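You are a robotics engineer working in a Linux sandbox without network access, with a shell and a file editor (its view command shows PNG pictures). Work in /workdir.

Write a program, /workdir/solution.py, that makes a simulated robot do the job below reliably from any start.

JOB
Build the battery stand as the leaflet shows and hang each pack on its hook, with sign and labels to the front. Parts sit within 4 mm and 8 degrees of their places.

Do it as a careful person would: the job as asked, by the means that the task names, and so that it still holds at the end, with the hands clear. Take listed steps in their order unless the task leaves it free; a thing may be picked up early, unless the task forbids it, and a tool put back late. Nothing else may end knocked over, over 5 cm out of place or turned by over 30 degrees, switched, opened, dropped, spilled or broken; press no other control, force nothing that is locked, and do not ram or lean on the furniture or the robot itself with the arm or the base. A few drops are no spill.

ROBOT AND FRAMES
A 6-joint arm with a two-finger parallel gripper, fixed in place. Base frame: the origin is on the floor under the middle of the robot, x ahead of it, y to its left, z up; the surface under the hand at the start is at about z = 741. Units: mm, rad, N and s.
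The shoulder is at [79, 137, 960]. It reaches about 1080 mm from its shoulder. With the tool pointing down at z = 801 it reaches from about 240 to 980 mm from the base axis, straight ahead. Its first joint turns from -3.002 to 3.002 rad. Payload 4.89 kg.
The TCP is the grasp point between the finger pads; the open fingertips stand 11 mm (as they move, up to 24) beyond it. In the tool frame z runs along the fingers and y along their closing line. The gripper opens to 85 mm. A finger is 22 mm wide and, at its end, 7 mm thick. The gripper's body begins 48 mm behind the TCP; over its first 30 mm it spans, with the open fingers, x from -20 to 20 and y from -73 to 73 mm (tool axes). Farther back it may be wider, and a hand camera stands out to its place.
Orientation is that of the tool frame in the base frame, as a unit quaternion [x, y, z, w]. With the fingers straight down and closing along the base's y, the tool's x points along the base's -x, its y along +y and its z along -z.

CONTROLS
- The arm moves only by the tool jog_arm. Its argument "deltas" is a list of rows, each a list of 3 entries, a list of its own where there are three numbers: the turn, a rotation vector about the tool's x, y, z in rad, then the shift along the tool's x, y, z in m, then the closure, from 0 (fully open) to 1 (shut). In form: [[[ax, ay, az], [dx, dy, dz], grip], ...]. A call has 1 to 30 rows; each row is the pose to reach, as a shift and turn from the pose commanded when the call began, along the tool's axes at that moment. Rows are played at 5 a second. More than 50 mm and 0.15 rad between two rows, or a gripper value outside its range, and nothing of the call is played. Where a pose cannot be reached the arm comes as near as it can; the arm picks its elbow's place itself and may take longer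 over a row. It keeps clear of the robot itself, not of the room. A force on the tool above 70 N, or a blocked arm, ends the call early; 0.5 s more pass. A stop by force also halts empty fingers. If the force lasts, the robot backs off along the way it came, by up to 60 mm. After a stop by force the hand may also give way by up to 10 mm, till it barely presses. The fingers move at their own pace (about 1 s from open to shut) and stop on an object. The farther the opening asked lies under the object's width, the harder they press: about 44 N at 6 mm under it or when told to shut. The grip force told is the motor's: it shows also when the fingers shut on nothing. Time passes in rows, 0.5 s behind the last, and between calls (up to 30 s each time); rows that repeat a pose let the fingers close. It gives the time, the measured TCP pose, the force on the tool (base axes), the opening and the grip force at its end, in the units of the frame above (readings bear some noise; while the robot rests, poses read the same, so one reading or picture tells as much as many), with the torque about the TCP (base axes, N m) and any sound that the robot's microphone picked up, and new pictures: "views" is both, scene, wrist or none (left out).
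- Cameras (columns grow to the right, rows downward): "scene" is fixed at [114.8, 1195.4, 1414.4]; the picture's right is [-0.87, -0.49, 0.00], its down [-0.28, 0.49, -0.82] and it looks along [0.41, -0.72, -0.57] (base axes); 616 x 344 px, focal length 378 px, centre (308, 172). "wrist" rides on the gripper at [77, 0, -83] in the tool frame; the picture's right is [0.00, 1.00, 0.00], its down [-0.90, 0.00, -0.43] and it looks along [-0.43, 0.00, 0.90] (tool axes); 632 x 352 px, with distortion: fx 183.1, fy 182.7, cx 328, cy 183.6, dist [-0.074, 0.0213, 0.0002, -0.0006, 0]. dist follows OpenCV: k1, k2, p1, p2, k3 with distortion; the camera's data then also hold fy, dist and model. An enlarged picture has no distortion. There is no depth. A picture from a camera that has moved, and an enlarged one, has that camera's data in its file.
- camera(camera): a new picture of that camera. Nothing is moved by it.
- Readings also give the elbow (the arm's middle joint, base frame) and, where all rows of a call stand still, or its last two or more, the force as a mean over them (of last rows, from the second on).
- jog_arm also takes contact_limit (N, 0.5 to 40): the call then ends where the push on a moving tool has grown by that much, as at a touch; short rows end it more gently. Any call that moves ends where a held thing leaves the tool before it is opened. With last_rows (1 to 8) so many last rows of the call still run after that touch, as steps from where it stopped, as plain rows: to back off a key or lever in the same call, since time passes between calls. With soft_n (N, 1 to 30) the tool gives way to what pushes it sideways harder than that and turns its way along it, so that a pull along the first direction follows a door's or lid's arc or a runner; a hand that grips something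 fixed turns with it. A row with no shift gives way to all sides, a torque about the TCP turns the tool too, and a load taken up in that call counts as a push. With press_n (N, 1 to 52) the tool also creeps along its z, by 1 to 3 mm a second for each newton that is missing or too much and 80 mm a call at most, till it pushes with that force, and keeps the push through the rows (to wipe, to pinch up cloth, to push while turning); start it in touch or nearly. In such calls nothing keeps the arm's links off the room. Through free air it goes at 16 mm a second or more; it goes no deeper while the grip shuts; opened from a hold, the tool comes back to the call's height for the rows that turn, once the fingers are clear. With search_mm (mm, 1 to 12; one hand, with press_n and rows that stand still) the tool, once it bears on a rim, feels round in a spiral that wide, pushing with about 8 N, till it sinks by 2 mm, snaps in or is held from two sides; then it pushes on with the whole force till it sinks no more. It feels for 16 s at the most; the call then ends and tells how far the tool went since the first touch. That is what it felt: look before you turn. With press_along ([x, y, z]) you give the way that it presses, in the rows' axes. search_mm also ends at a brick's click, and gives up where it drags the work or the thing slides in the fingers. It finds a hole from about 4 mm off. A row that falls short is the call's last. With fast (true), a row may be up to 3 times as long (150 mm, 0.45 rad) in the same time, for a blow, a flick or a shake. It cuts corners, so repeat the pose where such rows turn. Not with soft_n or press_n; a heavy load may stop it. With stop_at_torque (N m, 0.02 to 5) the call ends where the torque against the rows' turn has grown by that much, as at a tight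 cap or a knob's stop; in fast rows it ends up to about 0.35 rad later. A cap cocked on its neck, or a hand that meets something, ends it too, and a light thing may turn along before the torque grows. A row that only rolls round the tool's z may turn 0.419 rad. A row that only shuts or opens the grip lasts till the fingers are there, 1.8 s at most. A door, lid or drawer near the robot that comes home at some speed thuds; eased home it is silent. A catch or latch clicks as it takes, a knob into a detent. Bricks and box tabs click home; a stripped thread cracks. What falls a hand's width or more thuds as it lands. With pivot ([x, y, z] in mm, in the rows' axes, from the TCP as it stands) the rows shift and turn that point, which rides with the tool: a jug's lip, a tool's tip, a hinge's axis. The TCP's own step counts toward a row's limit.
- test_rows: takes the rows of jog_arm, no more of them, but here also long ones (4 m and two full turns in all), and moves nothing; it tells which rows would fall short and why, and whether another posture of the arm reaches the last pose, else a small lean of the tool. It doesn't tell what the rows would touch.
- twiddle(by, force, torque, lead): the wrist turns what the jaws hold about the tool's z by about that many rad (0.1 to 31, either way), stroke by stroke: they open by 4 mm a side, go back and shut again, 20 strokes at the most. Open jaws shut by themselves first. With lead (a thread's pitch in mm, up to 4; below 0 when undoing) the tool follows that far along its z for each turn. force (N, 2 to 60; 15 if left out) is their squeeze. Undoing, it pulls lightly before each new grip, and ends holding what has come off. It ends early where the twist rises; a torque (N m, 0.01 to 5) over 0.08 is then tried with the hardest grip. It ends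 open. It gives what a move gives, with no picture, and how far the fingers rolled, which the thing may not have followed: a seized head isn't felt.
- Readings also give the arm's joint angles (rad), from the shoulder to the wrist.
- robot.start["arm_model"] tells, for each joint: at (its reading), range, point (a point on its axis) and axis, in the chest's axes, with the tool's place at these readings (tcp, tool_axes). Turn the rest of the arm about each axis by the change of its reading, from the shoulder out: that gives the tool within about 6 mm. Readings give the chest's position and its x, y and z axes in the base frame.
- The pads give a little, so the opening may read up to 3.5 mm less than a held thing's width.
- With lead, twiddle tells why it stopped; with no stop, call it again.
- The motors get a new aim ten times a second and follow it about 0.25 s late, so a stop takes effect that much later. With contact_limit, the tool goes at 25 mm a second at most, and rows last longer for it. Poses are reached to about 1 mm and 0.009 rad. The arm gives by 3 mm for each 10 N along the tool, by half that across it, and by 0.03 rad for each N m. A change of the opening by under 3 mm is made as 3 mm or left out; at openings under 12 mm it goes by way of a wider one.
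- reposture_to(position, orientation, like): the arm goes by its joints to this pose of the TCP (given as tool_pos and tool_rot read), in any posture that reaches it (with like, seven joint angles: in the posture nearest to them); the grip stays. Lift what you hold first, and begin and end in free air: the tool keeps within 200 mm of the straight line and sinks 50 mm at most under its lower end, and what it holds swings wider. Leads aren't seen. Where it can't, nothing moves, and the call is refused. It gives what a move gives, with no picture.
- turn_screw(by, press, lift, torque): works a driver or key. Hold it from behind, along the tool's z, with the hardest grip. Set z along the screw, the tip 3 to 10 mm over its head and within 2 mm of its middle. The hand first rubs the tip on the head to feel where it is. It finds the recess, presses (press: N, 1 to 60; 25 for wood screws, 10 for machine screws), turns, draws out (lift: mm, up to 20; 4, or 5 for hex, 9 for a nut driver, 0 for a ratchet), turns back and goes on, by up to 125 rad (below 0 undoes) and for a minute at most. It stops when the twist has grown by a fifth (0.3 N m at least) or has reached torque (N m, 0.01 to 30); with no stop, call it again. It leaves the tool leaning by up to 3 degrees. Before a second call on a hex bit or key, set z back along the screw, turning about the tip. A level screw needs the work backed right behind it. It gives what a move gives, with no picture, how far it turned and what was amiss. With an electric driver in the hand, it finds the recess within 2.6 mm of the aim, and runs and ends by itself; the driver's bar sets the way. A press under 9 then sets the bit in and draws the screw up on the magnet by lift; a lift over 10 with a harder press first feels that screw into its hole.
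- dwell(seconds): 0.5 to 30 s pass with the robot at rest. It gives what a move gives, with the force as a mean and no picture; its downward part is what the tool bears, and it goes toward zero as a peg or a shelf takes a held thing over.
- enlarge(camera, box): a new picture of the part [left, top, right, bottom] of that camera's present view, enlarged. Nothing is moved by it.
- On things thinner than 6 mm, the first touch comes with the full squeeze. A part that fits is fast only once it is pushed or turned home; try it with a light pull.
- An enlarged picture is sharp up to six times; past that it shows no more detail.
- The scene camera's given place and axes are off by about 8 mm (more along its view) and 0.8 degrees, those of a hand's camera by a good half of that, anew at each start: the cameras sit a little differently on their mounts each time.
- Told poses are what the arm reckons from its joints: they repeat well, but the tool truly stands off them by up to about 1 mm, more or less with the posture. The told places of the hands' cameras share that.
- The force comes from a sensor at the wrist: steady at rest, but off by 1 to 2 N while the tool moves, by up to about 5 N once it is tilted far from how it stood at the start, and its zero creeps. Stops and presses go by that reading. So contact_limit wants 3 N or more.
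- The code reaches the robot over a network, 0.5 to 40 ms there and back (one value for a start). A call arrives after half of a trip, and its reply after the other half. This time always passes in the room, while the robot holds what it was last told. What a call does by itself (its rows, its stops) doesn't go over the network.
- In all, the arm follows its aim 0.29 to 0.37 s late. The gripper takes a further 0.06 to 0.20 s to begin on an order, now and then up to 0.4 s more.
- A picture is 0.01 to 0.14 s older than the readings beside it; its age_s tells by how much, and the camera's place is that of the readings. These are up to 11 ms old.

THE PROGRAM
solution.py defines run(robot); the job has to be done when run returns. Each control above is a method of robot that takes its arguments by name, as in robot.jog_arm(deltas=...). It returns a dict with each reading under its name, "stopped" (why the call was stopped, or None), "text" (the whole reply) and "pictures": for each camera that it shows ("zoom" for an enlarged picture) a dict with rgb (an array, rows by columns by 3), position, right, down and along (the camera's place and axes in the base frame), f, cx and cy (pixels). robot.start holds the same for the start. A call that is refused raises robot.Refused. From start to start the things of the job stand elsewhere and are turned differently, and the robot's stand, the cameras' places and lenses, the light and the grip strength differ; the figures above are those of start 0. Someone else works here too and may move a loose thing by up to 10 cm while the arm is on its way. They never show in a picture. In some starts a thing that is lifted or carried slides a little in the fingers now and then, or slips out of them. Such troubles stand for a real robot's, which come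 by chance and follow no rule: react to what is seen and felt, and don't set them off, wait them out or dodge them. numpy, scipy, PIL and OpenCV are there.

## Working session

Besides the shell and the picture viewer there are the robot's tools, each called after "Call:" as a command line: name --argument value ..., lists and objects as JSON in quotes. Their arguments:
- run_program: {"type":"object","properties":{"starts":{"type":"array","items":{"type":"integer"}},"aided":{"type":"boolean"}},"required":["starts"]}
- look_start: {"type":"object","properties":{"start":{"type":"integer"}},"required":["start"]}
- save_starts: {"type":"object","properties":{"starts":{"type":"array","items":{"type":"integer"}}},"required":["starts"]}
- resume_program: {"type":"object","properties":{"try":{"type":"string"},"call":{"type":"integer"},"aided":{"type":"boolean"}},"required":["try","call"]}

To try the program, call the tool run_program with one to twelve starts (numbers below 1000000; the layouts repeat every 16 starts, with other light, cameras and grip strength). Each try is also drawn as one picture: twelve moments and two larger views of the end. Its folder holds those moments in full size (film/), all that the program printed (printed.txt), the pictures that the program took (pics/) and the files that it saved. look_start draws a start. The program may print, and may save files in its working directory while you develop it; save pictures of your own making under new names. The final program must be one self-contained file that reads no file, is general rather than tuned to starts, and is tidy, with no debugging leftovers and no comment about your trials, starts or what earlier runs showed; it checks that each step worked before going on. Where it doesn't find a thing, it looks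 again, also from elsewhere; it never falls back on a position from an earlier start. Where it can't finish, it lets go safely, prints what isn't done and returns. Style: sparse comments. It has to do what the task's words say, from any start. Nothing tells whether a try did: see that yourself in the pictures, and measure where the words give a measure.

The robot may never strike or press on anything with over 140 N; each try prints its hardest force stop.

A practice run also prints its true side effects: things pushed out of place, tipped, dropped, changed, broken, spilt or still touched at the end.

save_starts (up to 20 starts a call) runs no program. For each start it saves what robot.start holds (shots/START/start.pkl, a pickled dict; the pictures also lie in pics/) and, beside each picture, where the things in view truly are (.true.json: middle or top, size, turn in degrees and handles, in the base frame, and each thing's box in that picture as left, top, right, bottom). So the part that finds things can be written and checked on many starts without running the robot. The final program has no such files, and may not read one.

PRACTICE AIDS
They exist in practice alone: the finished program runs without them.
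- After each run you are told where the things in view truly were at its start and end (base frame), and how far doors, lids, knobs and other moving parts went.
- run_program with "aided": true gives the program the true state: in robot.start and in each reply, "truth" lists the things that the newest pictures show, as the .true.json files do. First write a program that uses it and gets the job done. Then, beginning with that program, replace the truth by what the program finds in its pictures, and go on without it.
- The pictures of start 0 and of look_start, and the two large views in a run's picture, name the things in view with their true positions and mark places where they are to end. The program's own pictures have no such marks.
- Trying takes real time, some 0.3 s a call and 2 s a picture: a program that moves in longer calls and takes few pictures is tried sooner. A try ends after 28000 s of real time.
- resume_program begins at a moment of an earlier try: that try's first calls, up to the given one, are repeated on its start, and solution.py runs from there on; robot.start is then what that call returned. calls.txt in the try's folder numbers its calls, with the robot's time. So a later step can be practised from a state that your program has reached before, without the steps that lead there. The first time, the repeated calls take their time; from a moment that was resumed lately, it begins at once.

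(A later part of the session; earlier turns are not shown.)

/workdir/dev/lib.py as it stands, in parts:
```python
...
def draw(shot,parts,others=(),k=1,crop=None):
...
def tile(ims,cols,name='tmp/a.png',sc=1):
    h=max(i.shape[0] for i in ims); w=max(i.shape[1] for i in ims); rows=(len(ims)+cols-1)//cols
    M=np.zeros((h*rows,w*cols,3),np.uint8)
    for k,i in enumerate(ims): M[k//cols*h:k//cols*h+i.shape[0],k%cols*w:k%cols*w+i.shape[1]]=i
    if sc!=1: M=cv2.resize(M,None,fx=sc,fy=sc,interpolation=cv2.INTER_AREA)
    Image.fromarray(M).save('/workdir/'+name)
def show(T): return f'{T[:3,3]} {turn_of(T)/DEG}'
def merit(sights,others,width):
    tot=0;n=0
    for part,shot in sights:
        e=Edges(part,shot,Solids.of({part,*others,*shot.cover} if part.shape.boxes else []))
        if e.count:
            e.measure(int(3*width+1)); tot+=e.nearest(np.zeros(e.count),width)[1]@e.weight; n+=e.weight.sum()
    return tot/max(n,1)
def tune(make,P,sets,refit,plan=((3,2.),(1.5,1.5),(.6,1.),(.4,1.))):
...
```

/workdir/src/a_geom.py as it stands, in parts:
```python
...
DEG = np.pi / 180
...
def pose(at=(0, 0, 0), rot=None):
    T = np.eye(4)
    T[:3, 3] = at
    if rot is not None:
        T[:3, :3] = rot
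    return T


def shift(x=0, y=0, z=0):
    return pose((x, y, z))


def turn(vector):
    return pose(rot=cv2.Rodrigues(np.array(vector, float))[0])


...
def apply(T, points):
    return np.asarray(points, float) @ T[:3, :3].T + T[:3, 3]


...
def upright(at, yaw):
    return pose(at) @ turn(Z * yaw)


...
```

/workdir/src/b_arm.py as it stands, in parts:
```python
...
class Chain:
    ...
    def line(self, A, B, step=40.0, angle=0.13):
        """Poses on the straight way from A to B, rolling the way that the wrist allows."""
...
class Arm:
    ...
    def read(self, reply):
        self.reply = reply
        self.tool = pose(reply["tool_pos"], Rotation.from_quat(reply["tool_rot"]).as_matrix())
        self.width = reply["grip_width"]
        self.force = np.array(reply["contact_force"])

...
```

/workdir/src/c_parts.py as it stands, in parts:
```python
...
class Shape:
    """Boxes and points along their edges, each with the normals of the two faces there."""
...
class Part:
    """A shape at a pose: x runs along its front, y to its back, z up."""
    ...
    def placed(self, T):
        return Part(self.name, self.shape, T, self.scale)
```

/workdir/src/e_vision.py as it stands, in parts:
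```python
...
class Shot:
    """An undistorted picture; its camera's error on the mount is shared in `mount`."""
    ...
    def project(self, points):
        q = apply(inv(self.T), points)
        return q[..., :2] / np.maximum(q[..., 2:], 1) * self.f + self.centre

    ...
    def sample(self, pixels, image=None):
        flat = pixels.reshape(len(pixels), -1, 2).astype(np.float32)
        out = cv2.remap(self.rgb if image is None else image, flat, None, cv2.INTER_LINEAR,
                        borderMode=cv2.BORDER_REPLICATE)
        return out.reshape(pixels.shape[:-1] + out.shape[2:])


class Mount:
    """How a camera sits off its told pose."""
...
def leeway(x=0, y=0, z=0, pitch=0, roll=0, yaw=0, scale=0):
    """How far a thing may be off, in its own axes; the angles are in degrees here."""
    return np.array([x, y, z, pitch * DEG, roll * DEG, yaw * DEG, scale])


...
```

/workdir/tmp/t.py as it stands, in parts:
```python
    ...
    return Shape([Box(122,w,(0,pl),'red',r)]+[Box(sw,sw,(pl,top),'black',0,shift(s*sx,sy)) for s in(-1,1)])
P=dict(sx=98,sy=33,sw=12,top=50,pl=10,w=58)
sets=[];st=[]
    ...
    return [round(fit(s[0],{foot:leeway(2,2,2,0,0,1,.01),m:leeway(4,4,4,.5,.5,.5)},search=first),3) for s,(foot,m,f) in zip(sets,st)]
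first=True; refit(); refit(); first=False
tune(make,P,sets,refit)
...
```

View /workdir/tmp/a.png

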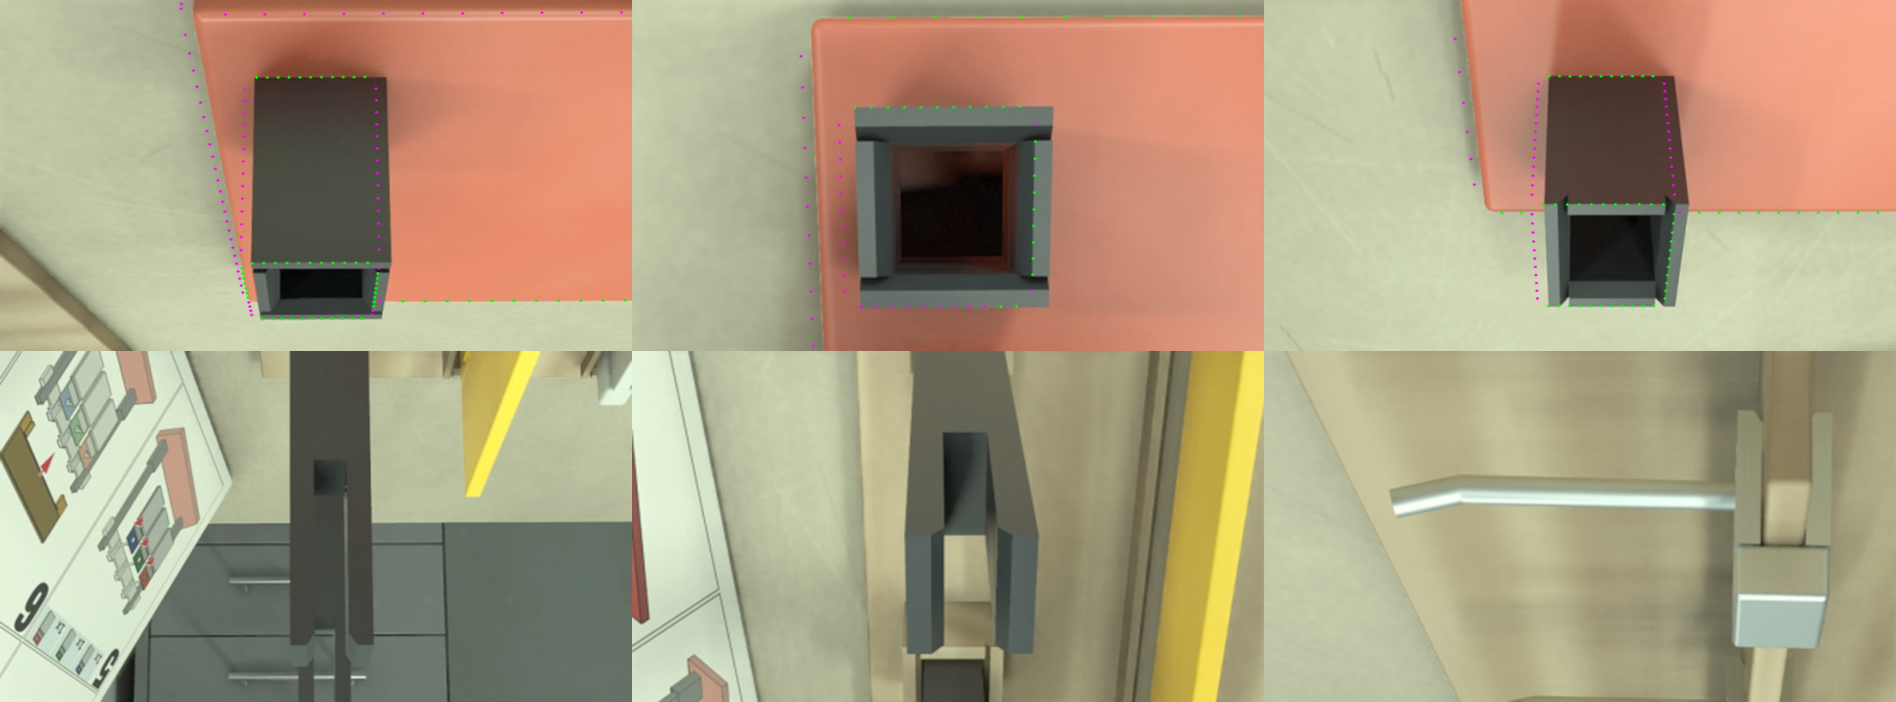

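```bash
cd /workdir; sed -i 's/P=dict(sx=98,sy=33,sw=12,top=50,pl=10,w=58)/P=dict(sx=100,sy=30,sw=12.3,top=50,pl=12,w=58)/; s/^first=True;/st[3][1].T=pose((-5,0,2))@turn(np.array([.2,.5,-.3])*DEG)\nfirst=True;/' tmp/t.py; cat >> tmp/t.py <<'E'
for (sights,_),(foot,m,f) in zip(sets,st):
    print()
    for _,x in sights:
        q=foot.placed(foot.T.copy()); sc=fit([(q,x)],{q:leeway(1,1,0,0,0,.3)}); print(round(sc,2),(q.T-foot.T)[:2,3],end=' | ')
E
python3 tmp/t.py; python3 -c "
from PIL import Image; import numpy as np
a,b=[np.array(Image.open(f'runs/{r}_start12/pics/000_wrist.png')).astype(float) for r in('007','008')]; print(abs(a-b).mean())"
```

```text
{'sx': 100.15, 'sy': 30.0, 'sw': 12.3, 'top': 50.0, 'pl': 11.85, 'w': 57.85} [np.float64(0.836), np.float64(0.876), np.float64(0.842), np.float64(0.829)]
0 [np.float64(0.836), np.float64(0.876), np.float64(0.842), np.float64(0.828)]
1 [np.float64(0.836), np.float64(0.876), np.float64(0.842), np.float64(0.829)]
0.5 [np.float64(0.836), np.float64(0.876), np.float64(0.842), np.float64(0.829)]
[542.95 321.58 736.12] [ 0.    0.   83.21] 242.61 [542.0, 322.0, 761.0] [736.0, 786.0] 83.0 244.0 mount [-2.1   2.15  6.61] [ 0.45  0.49 -0.41]
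[495.35 433.28 733.93] [  0.     0.   -50.98] 237.32 [496.0, 434.0, 760.0] [735.0, 784.0] -50.0 238.0 mount [-1.56  3.13 -2.7 ] [ 0.32 -0.5   0.52]
[564.09 220.84 729.83] [  0.     0.   129.67] 233.99 [565.0, 221.0, 754.0] [730.0, 778.0] 129.0 235.0 mount [-0.36 -1.86 -6.88] [-0.   -0.15  0.06]
[543.12 322.72 737.13] [ 0.    0.   83.03] 243.73 [542.0, 322.0, 761.0] [736.0, 786.0] 83.0 244.0 mount [-3.39  0.45  2.09] [0.25 0.14 0.14]

0.82 [0.06 0.02] | 0.79 [0.13 0.03] | 0.84 [-0.15 -0.1 ] | 0.84 [0.29 0.09] | 0.87 [0.17 0.02] | 0.87 [-0.17 -0.02] | 0.86 [-0.02 -0.18] | 0.89 [-0.09  0.11] | 
0.89 [-0.01  0.07] | 0.87 [ 0.01 -0.15] | 0.89 [ 0.13 -0.15] | 0.87 [ 0.06 -0.03] | 0.88 [0.   0.14] | 0.91 [-0.18  0.13] | 0.91 [0.03 0.16] | 0.92 [-0.02  0.02] | 
0.86 [ 0.06 -0.  ] | 0.82 [-0.09  0.16] | 0.88 [-0.03  0.13] | 0.9 [ 0.01 -0.15] | 0.86 [-0.16 -0.18] | 0.84 [ 0.04 -0.25] | 0.84 [0.04 0.17] | 0.89 [0.22 0.16] | 
0.78 [-0.02 -0.17] | 0.84 [-0.03 -0.01] | 0.86 [0.14 0.13] | 0.85 [0.13 0.21] | 0.87 [-0.06  0.13] | 0.86 [-0.02  0.05] | 0.75 [-0.07 -0.03] | 0.91 [-0.16  0.03] | 0.0
```

```bash
cd /workdir; cat > tmp/cal.py <<'E'
exec(open('dev/lib.py').read())
FOOT=Shape([Box(122,58,(0,12),'red',1.3)]+[Box(12.3,12.3,(12,50),'black',0,shift(s*100,30)) for s in(-1,1)])
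def make(y1,y2,y3,z4,z5):
    L=[]
    for s in(-1,1):
        L+=[((-11,s*y1,-24),(-11,s*y1,4),-s*Y,'black'),((-5,s*y2,11),(5,s*y2,11),-s*Y,'black'),((11,s*y3,-1),(11,s*y3,5),s*Y,'black'),
            ((10,s*43.5,z4),(10,s*49,z4),Z,'black'),((-19,s*12,z5),(-19,s*23,z5),Z,'black')]
    return Shape([],L)
P=dict(y1=42.6,y2=42.6,y3=50,z4=9,z5=-48)
sets=[];st=[]
for s in ('007_start28','007_start1','007_start3','007_start12','008_start12'):
    D,T=pickle.load(open(f'runs/{s}/data.pkl','rb'))
    if isinstance(T,list): T={t['name']:t for t in T}
    m=Mount(); shots=[Shot(d[3],m) for d in D if d[0] in('foot','socket')]
    f=T['stand foot']; foot=Part('foot',FOOT,upright([*f['centre'][:2],f['foot_top_z'][0]],f['yaw']*DEG),f['size'][0]/244)
    if '12' in s: m.T=pose((-4,0,2))@turn(np.array([.2,.4,-.1])*DEG)
    fs=[(foot,x) for x in shots]
    for i in range(2): fit(fs,{foot:leeway(2,2,2,0,0,1,.01),m:leeway(4,4,4,.5,.5,.5)})
    sets.append(([(Part('f',make(**P),d[1]),Shot(d[3],m)) for d in D if d[0] in('fl','fr','fw')],[])); st.append((foot,m,f,fs))
tile([draw(x,[p]) for k in(1,4) for p,x in sets[k][0]],3)
def refit():
    return [round(float(fit(s[0]*3+fs,{foot:leeway(2,2,2,0,0,1,.01),m:leeway(2,2,2,.3,.3,.3)},search=False)),3) for s,(foot,m,f,fs) in zip(sets,st)]
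tune(make,P,sets,refit,((3,4.),(1.5,3),(.6,2.),(.6,1.5),(.4,1.),(.3,1.),(.2,1.)))
for (foot,m,f,fs),s in zip(st,sets): 
    print(show(foot.T),round(foot.scale*244,2),'mount',show(m.T),round(merit(s[0],[],1),2),round(merit(fs,[],1),2))
    T0=m.T.copy(); m.T=np.eye(4); sc=fit(s[0][2:],{m:leeway(4,4,4,.5,.5,.5)}); sc=fit(s[0],{m:leeway(1,1,1,.5,.5,.5)}); print('   fingers only',show(m.T),round(sc,2)); m.T=T0
tile([draw(x,[p]) for k in(1,4) for p,x in sets[k][0]],3)
E
python3 tmp/cal.py
```

```text
{'y1': 42.45, 'y2': 42.75, 'y3': 48.88, 'z4': 8.23, 'z5': -51.25} [0.848, 0.858, 0.83, 0.858, 0.814]
[542.96 321.55 735.94] [ 0.    0.   82.85] 243.53 mount [-1.24  2.23  5.64] [ 0.44  0.28 -0.11] 0.96 0.83
   fingers only [-0.96  2.11  5.67] [ 0.37  0.16 -0.06] 0.96
[495.36 433.25 733.81] [  0.     0.   -50.31] 238.27 mount [-1.96  4.22 -3.7 ] [ 0.46 -0.3  -0.1 ] 0.82 0.87
   fingers only [-2.18  3.42 -3.43] [ 0.03 -0.24 -0.19] 0.83
[564.11 220.85 729.67] [  0.     0.   129.29] 234.7 mount [ 0.06 -1.54 -7.63] [ 0.03 -0.28  0.4 ] 0.79 0.84
   fingers only [-0.56 -1.6  -7.6 ] [ 0.   -0.03  0.35] 0.8
[543.11 322.68 736.24] [ 0.    0.   83.21] 243.73 mount [-4.2   0.29  2.76] [0.3  0.29 0.04] 0.96 0.84
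   fingers only [-3.59  0.02  2.82] [0.16 0.03 0.12] 0.97
[543.07 322.56 736.86] [ 0.    0.   82.98] 243.86 mount [-3.75  0.17  2.63] [0.25 0.18 0.22] 0.89 0.8
   fingers only [-3.59  0.02  2.82] [0.16 0.04 0.12] 0.97
```

View /workdir/tmp/a.png

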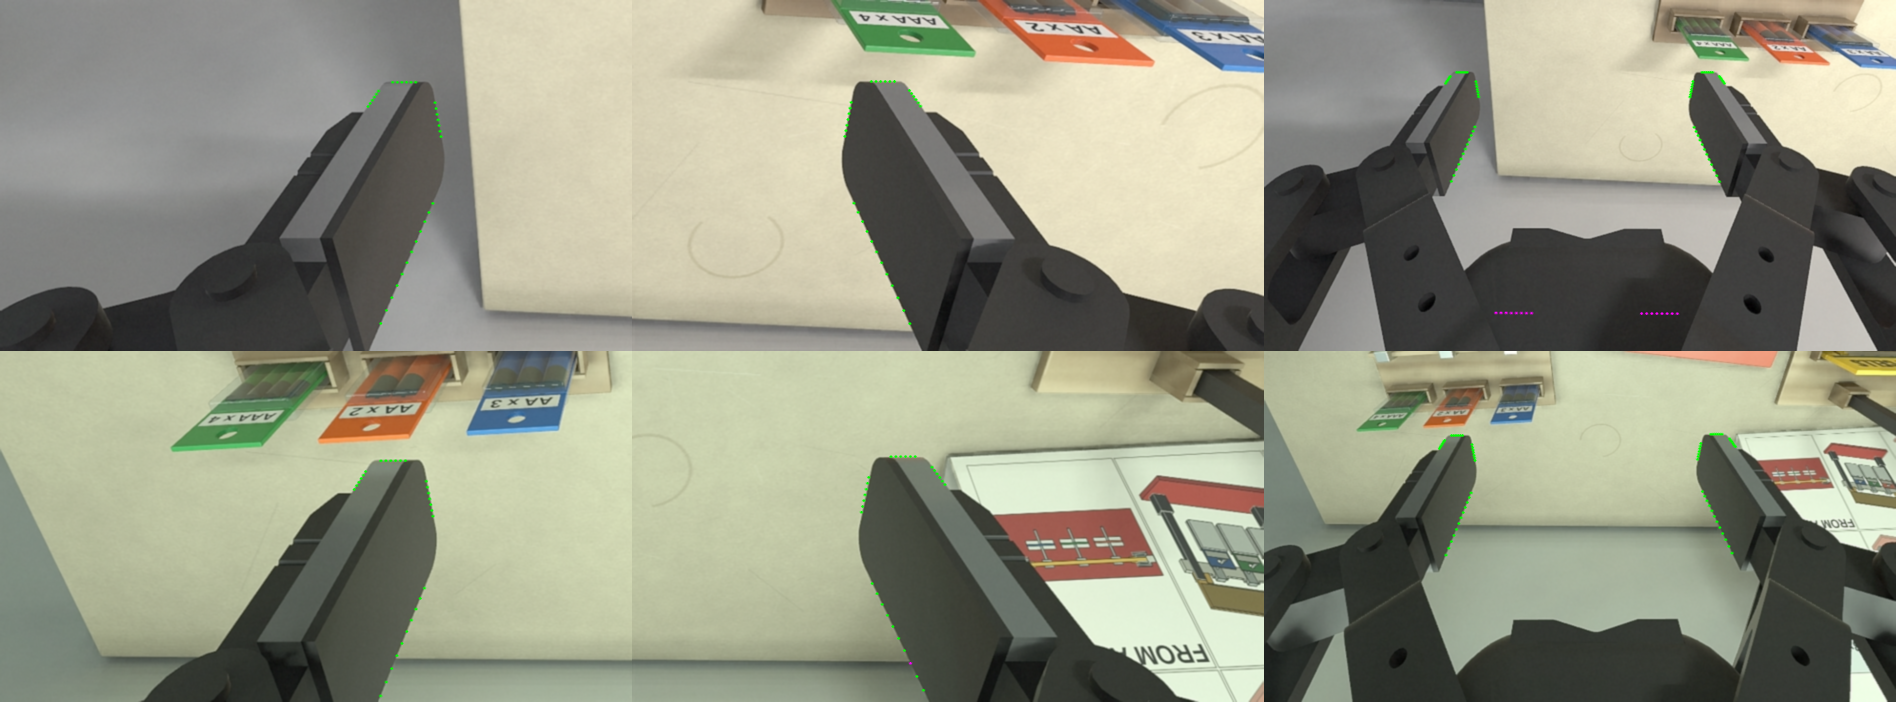

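```bash
cd /workdir; sed -i 's/((-19,s\*12,z5),(-19,s\*23,z5)/((16,s*9,z5),(16,s*15,z5)/; s/P=dict(y1=42.6,y2=42.6,y3=50,z4=9,z5=-48)/P=dict(y1=42.5,y2=42.7,y3=48.9,z4=8.3,z5=-48)/' tmp/cal.py; python3 tmp/cal.py
cat > tmp/dims.py <<'E'
exec(open('dev/lib.py').read())
D,TT=pickle.load(open('runs/008_start12/data.pkl','rb'))
m=Mount(); m.T=pose((-3.9,.2,2.7))@turn(np.array([.27,.22,.12])*DEG)
S=lambda *n:[Shot(d[3],m) for d in D if d[0] in n]
g=lambda n:sorted([t for t in TT if t['name']==n],key=lambda t:t['centre'][1])
def job(name,t,make,P,shots,off=(0,0,0),ims=(0,1,2)):
    T0=upright([t['centre'][0]+1,t['centre'][1]+.6,t['foot_top_z'][0]+.5],t['yaw']*DEG)@pose(off)
    part=Part(name,make(**P),T0)
    s=[(part,x) for x in shots]
    for i in range(2): fit(s,{part:leeway(1,1,1,.5,.2,.5)})
    tune(make,P,[(s,[])],lambda:fit(s,{part:leeway(1,1,1,.5,.2,.5)},search=False),((3,5.),(1.5,3),(1,2.)))
    s2=[(part.placed(part.T.copy()),x) for x in shots]
    rf=lambda:[round(float(fit([q],{q[0]:leeway(.2,.2,.2)},search=False)),2) for q in s2]
    rf(); tune(make,P,[(s2,[])],rf,((1,2.),(.5,1.5),(.3,1.),(.2,1.)))
    print(name,show(part.T),t)
    return [draw(s2[i][1],[s2[i][0]]) for i in ims]
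def post(w,slot,floor,top,ch,cz):
    return Shape([Box(w,w,(0,floor),'black')]+[Box(w,(s*slot,s*w),(floor,cz),'black') for s in(-1,1)]+[Box(w,(s*ch,s*w),(cz,top),'black') for s in(-1,1)]+[Box(12,12,(0,28))])
def bar(t,h,cx,cw,ch,hx,nx,nw,nh):
    return Shape([Box(cx,t,(0,h),'white',.5)]+[Box((s*cx,s*121),cw,(0,ch),'white',1) for s in(-1,1)]+[Box(nw,t,(h,nh),'white',0,shift(k*hx+s*nx)) for k in(-1,0,1) for s in(-1,1)]+[Box(125,9,(0,7))])
def sign(t,z0,w,gx0,gx1,gz):
    return Shape([Box(w,t,(z0,68),'yellow',.5)]+[Box((s*gx1,s*w),t,(0,z0),'yellow') for s in(-1,1)]+[Box((s*gx0,s*gx1),5,(0,gz),'yellow') for s in(-1,1)]+[Box(112,(s*6,s*9),(0,13)) for s in(-1,1)])
def hook(w,d,gap,cz,z0,z1,pz,kn,r,tl,ang,a0):
    root=shift(0,-d,pz)@turn(-X*a0*DEG)
    return Shape([Box(w,d,(cz,28),'steel',.6),Box(w,(-d,-gap),(z0,cz),'steel'),Box(w,(d,gap),(z1,cz),'steel'),Box(r,(3,-kn),r,'steel',r,root),Box(r,(0,-tl),r,'steel',r,root@shift(0,-kn)@turn(-X*ang*3*DEG)),Box(100,3,(-12,19.9))],
      [(*apply(root@shift(0,-kn)@turn(-X*ang*3*DEG),[(-.3,-tl,0),(.3,-tl,0)]),-Y,'steel')][:0])
def pack(w,t,hz,hr,lz0,lz1,lw):
    ring=[np.array([np.cos(a),0,np.sin(a)]) for a in np.arange(13)*np.pi/6]
    return Shape([Box(w,t,(58,92),'blue',.4),Box(24,8,(0,58)),Box(lw,(-t-.15,-t),(lz0,lz1),'white')],[(a*hr+[0,-t,hz],b*hr+[0,-t,hz],-a,'blue') for a,b in zip(ring,ring[1:])])
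ims=job('post',g('forked post')[0],post,dict(w=8,slot=3.5,floor=135,top=175,ch=5,cz=172),S('post'),ims=(2,4,1))
ims+=job('bar',g('cross bar')[0],bar,dict(t=3,h=22,cx=110,cw=5.8,ch=22,hx=54,nx=11.5,nw=2,nh=27),S('bar','frame'),ims=(1,4,7))
ims+=job('sign',g('header sign')[0],sign,dict(t=2.5,z0=18,w=108,gx0=80,gx1=90,gz=18),S('sign','frame'),ims=(1,5,10))
ims+=job('hook',g('display hook')[2],hook,dict(w=8,d=7,gap=3.5,cz=20,z0=0,z1=0,pz=8,kn=42,r=2,tl=10,ang=6,a0=1),S('hook'),off=(0,26,1),ims=(0,2,4))
ims+=job('pack',g('battery pack')[2],pack,dict(w=24,t=1.5,hz=80,hr=5.2,lz0=60,lz1=72,lw=21),S('pack'),ims=(2,4,5))
tile(ims,3)
E
time python3 tmp/dims.py
```

```text
{'y1': 42.5, 'y2': 42.7, 'y3': 48.95, 'z4': 8.38, 'z5': -51.75} [0.846, 0.862, 0.836, 0.858, 0.816]
[542.96 321.55 735.88] [ 0.    0.   82.86] 243.6 mount [-1.25  2.15  5.58] [ 0.43  0.28 -0.12] 0.94 0.83
   fingers only [-1.05  2.43  5.55] [ 0.61  0.2  -0.08] 0.95
[495.36 433.25 733.82] [  0.     0.   -50.32] 238.22 mount [-1.95  4.07 -3.66] [ 0.44 -0.3  -0.1 ] 0.84 0.87
   fingers only [-2.11  2.43 -3.09] [-0.42 -0.26 -0.17] 0.93
[564.12 220.85 729.75] [  0.     0.   129.28] 234.46 mount [ 0.08 -1.8  -7.38] [-0.01 -0.29  0.41] 0.83 0.84
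   fingers only [-0.6  -2.65 -7.21] [-0.47 -0.01  0.34] 0.9
[543.11 322.68 736.21] [ 0.    0.   83.21] 243.74 mount [-4.19  0.16  2.76] [0.29 0.29 0.04] 0.96 0.84
   fingers only [-3.65  0.24  2.73] [0.34 0.06 0.12] 0.96
[543.06 322.56 736.82] [ 0.    0.   82.97] 243.83 mount [-3.75  0.04  2.68] [0.23 0.18 0.22] 0.9 0.8
   fingers only [-3.65  0.24  2.73] [0.33 0.06 0.12] 0.97
{'w': 8.0, 'slot': 3.5, 'floor': 136.88, 'top': 175.0, 'ch': 3.5, 'cz': 172.38} 0.49073190808282663
{'w': 8.0, 'slot': 3.37, 'floor': 136.88, 'top': 175.0, 'ch': 3.37, 'cz': 171.93} [0.7, 0.82, 0.67, 0.73, 0.44, 0.55, 0.68, 0.66, 0.59, 0.64]
post [653.28 549.45 744.75] [  0.15   0.01 -90.59] {'name': 'forked post', 'centre': [653.0, 549.0, 832.0], 'size': [16.0, 16.0, 175.0], 'yaw': -91.0, 'tilt': 0, 'foot_top_z': [744.0, 919.0]}
{'t': 3.0, 'h': 22.0, 'cx': 109.13, 'cw': 5.67, 'ch': 22.0, 'hx': 57.75, 'nx': 12.25, 'nw': 1.62, 'nh': 28.12} 0.5705459183318635
{'t': 3.03, 'h': 22.05, 'cx': 109.23, 'cw': 5.62, 'ch': 22.05, 'hx': 57.96, 'nx': 12.46, 'nw': 1.55, 'nh': 27.88} [0.59, 0.5, 0.46, 0.69, 0.59, 0.58, 0.78, 0.75, 0.76, 0.66, 0.54, 0.5]
bar [532.75 600.9  744.18] [  1.4   -1.32 -90.91] {'name': 'cross bar', 'centre': [532.0, 601.0, 758.0], 'size': [242.0, 12.0, 27.0], 'yaw': -91.0, 'tilt': 0, 'foot_top_z': [744.0, 771.0]}
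{'t': 2.88, 'z0': 19.37, 'w': 108.0, 'gx0': 80.0, 'gx1': 91.37, 'gz': 19.88} 0.7502841261112418
{'t': 3.0, 'z0': 19.95, 'w': 107.88, 'gx0': 80.05, 'gx1': 91.17, 'gz': 20.13} [0.85, 0.82, 0.82, 0.74, 0.84, 0.81, 0.84, 0.8, 0.82, 0.81, 0.86, 0.87]
sign [594.49 599.91 744.95] [  0.43  -0.33 -90.93] {'name': 'header sign', 'centre': [594.0, 600.0, 778.0], 'size': [216.0, 10.0, 68.0], 'yaw': -91.0, 'tilt': 0, 'foot_top_z': [744.0, 812.0]}
{'w': 7.62, 'd': 6.37, 'gap': -0.87, 'cz': 23.0, 'z0': -0.25, 'z1': -1.0, 'pz': 8.0, 'kn': 45.25, 'r': 0.88, 'tl': 7.25, 'ang': 5.25, 'a0': 3.0} 0.5208748595883744
{'w': 7.54, 'd': 6.37, 'gap': -1.05, 'cz': 24.3, 'z0': -0.5, 'z1': -1.35, 'pz': 8.0, 'kn': 45.77, 'r': 0.88, 'tl': 7.13, 'ang': 4.66, 'a0': 2.6} [0.38, 0.72, 0.54, 0.9, 0.54, 0.6]
hook [573.3   90.69 758.16] [  0.83  -1.17 -86.53] {'name': 'display hook', 'centre': [546.0, 89.0, 772.0], 'size': [16.0, 66.0, 28.0], 'yaw': -86.0, 'tilt': 1, 'foot_top_z': [757.0, 787.0]}
{'w': 24.13, 't': -1.12, 'hz': 74.5, 'hr': -0.3, 'lz0': 59.0, 'lz1': 70.5, 'lw': 24.38} 0.45922840477500215
{'w': 24.13, 't': -1.3, 'hz': 72.5, 'hr': -2.3, 'lz0': 60.73, 'lz1': 72.0, 'lw': 24.43} [0.71, 0.91, 0.5, 0.8, 0.51, 0.35]
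pack [640.4   94.76 744.5 ] [ -1.23   1.08 -86.36] {'name': 'battery pack', 'centre': [642.0, 95.0, 790.0], 'size': [48.0, 16.0, 92.0], 'yaw': -86.0, 'tilt': 0, 'foot_top_z': [744.0, 836.0]}
real	0m56.012s
user	0m56.882s
sys	0m0.105s
```

View /workdir/tmp/a.png

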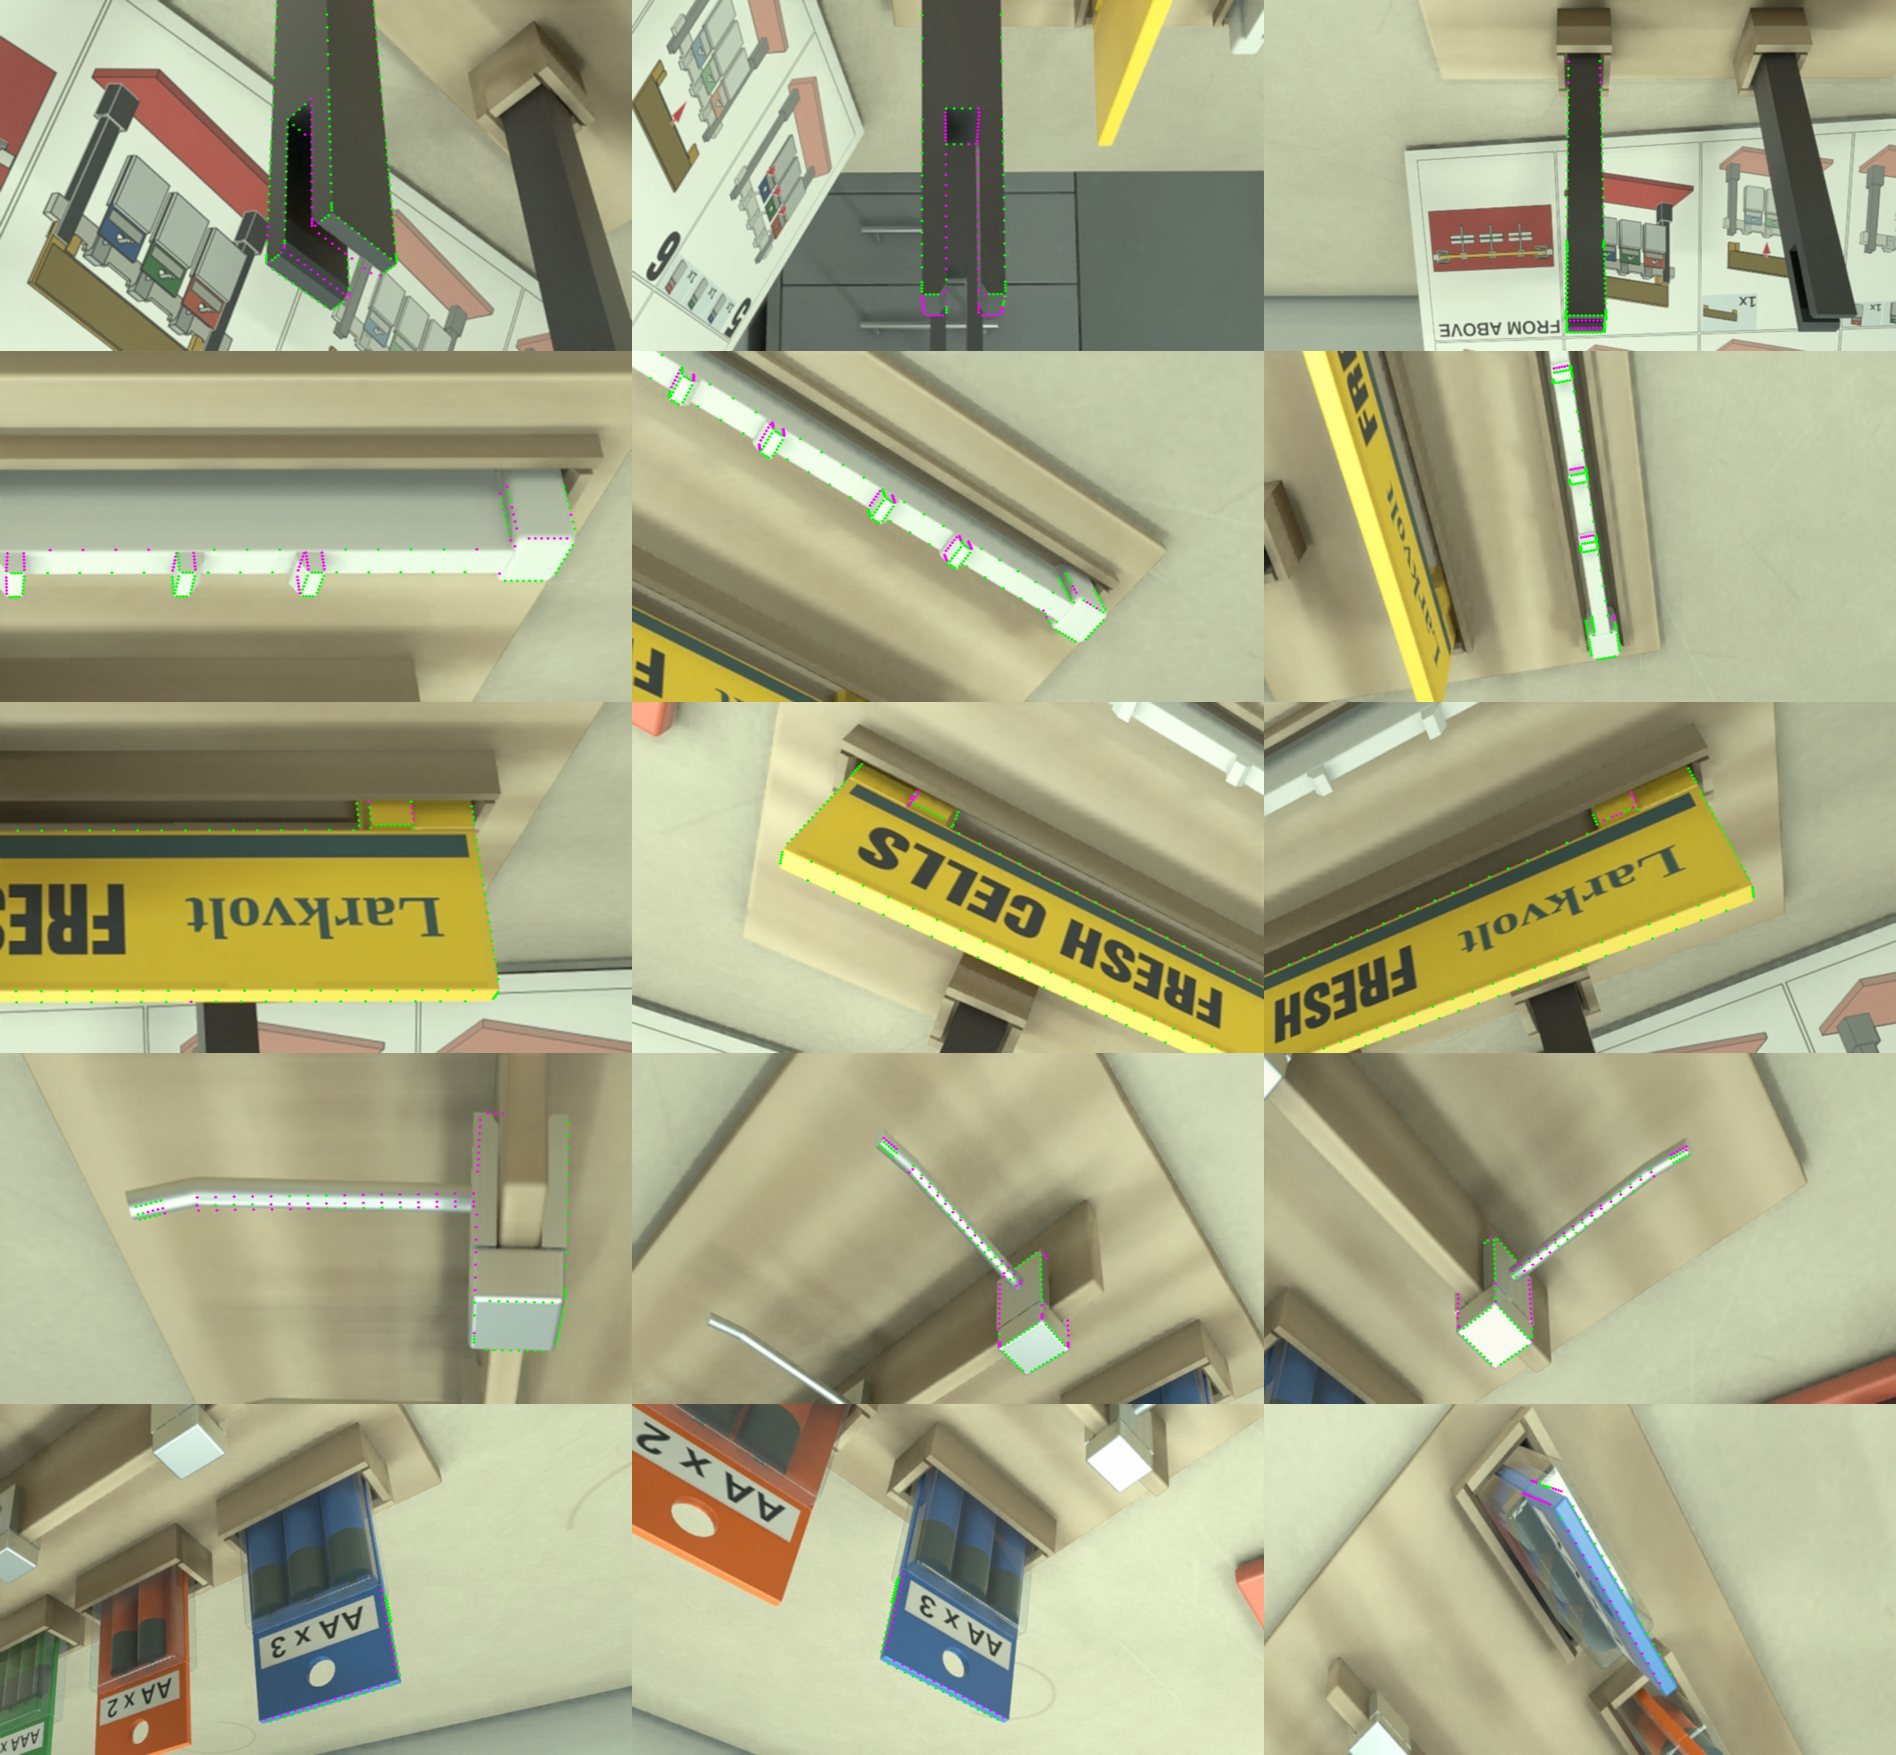

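```bash
cd /workdir; cat >> dev/lib.py <<'E'
def grid(im,u0,u1,v0,v1,k,st=5):
    im=np.ascontiguousarray(im); o=im.copy()
    for u in range(int(np.ceil(u0/st))*st,int(u1),st):
        x=int((u-u0)*k); cv2.line(o,(x,0),(x,9999),(255,0,0) if u%(2*st) else (0,0,255),1)
        if u%(2*st)==0: cv2.putText(im,str(u),(x+2,12),0,.4,(0,0,0),1)
    for v in range(int(np.ceil(v0/st))*st,int(v1),st):
        y=int((v1-v)*k); cv2.line(o,(0,y),(9999,y),(255,0,0) if v%(2*st) else (0,0,255),1)
        if v%(2*st)==0: cv2.putText(im,str(v),(2,y-2),0,.4,(0,0,0),1)
    return cv2.addWeighted(im,.7,o,.3,0)
def ortho(shot,O,U,V,u0,u1,v0,v1,k,st=5):
    u,v=np.meshgrid(np.arange(u0,u1,1/k),np.arange(v1,v0,-1/k))
    im=shot.sample(shot.project(O+u[...,None]*U+v[...,None]*V)).astype(np.uint8)
    return grid(im,u0,u1,v0,v1,k,st)
E
cat > tmp/t.py <<'E'
exec(open('dev/lib.py').read())
D,TT=pickle.load(open('runs/008_start12/data.pkl','rb'))
m=Mount(); m.T=pose((-3.9,.2,2.7))@turn(np.array([.27,.22,.12])*DEG)
S=lambda *n:[Shot(d[3],m) for d in D if d[0] in n]
H=upright((573.2,90.9,758.3),-86.4*DEG); P=upright((641.9,94.8,744.5),-86.4*DEG); B=upright((532.3,601.3,744.3),-90.9*DEG)
ims=[ortho(S('hook')[0],apply(H,[x,0,0]),H[:3,1],Z,-65,14,-8,36,8) for x in(0,-8)]
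ims+=[ortho(S('pack')[4],apply(P,[0,-1.5,0]),P[:3,0],Z,-39,39,52,96,8)]
ims+=[ortho(S('bar')[0],apply(B,[0,-3,0]),B[:3,0],Z,-125,-35,-5,40,7)]
ims+=[ortho(S('hook')[3],apply(H,[0,0,7]),H[:3,1],-H[:3,0],-65,14,-22,22,8)]
D3,_=pickle.load(open('runs/007_start3/data.pkl','rb')); im=[d for d in D3 if d[0]=='leaf'][2][3]['rgb'][::-1,::-1]
src=np.float32([[302,156],[480,169],[458,241],[286,227.5]])
k=2.6; M=cv2.getPerspectiveTransform(src,np.float32([[0,0],[244*k,0],[244*k,116*k],[0,116*k]]))
ims+=[grid(cv2.warpPerspective(im,M,(632,int(116*k)),flags=cv2.INTER_CUBIC),-122,122,-58,58,k,10)]
tile(ims,3)
E
python3 tmp/t.py
```

```text
(no output)
```

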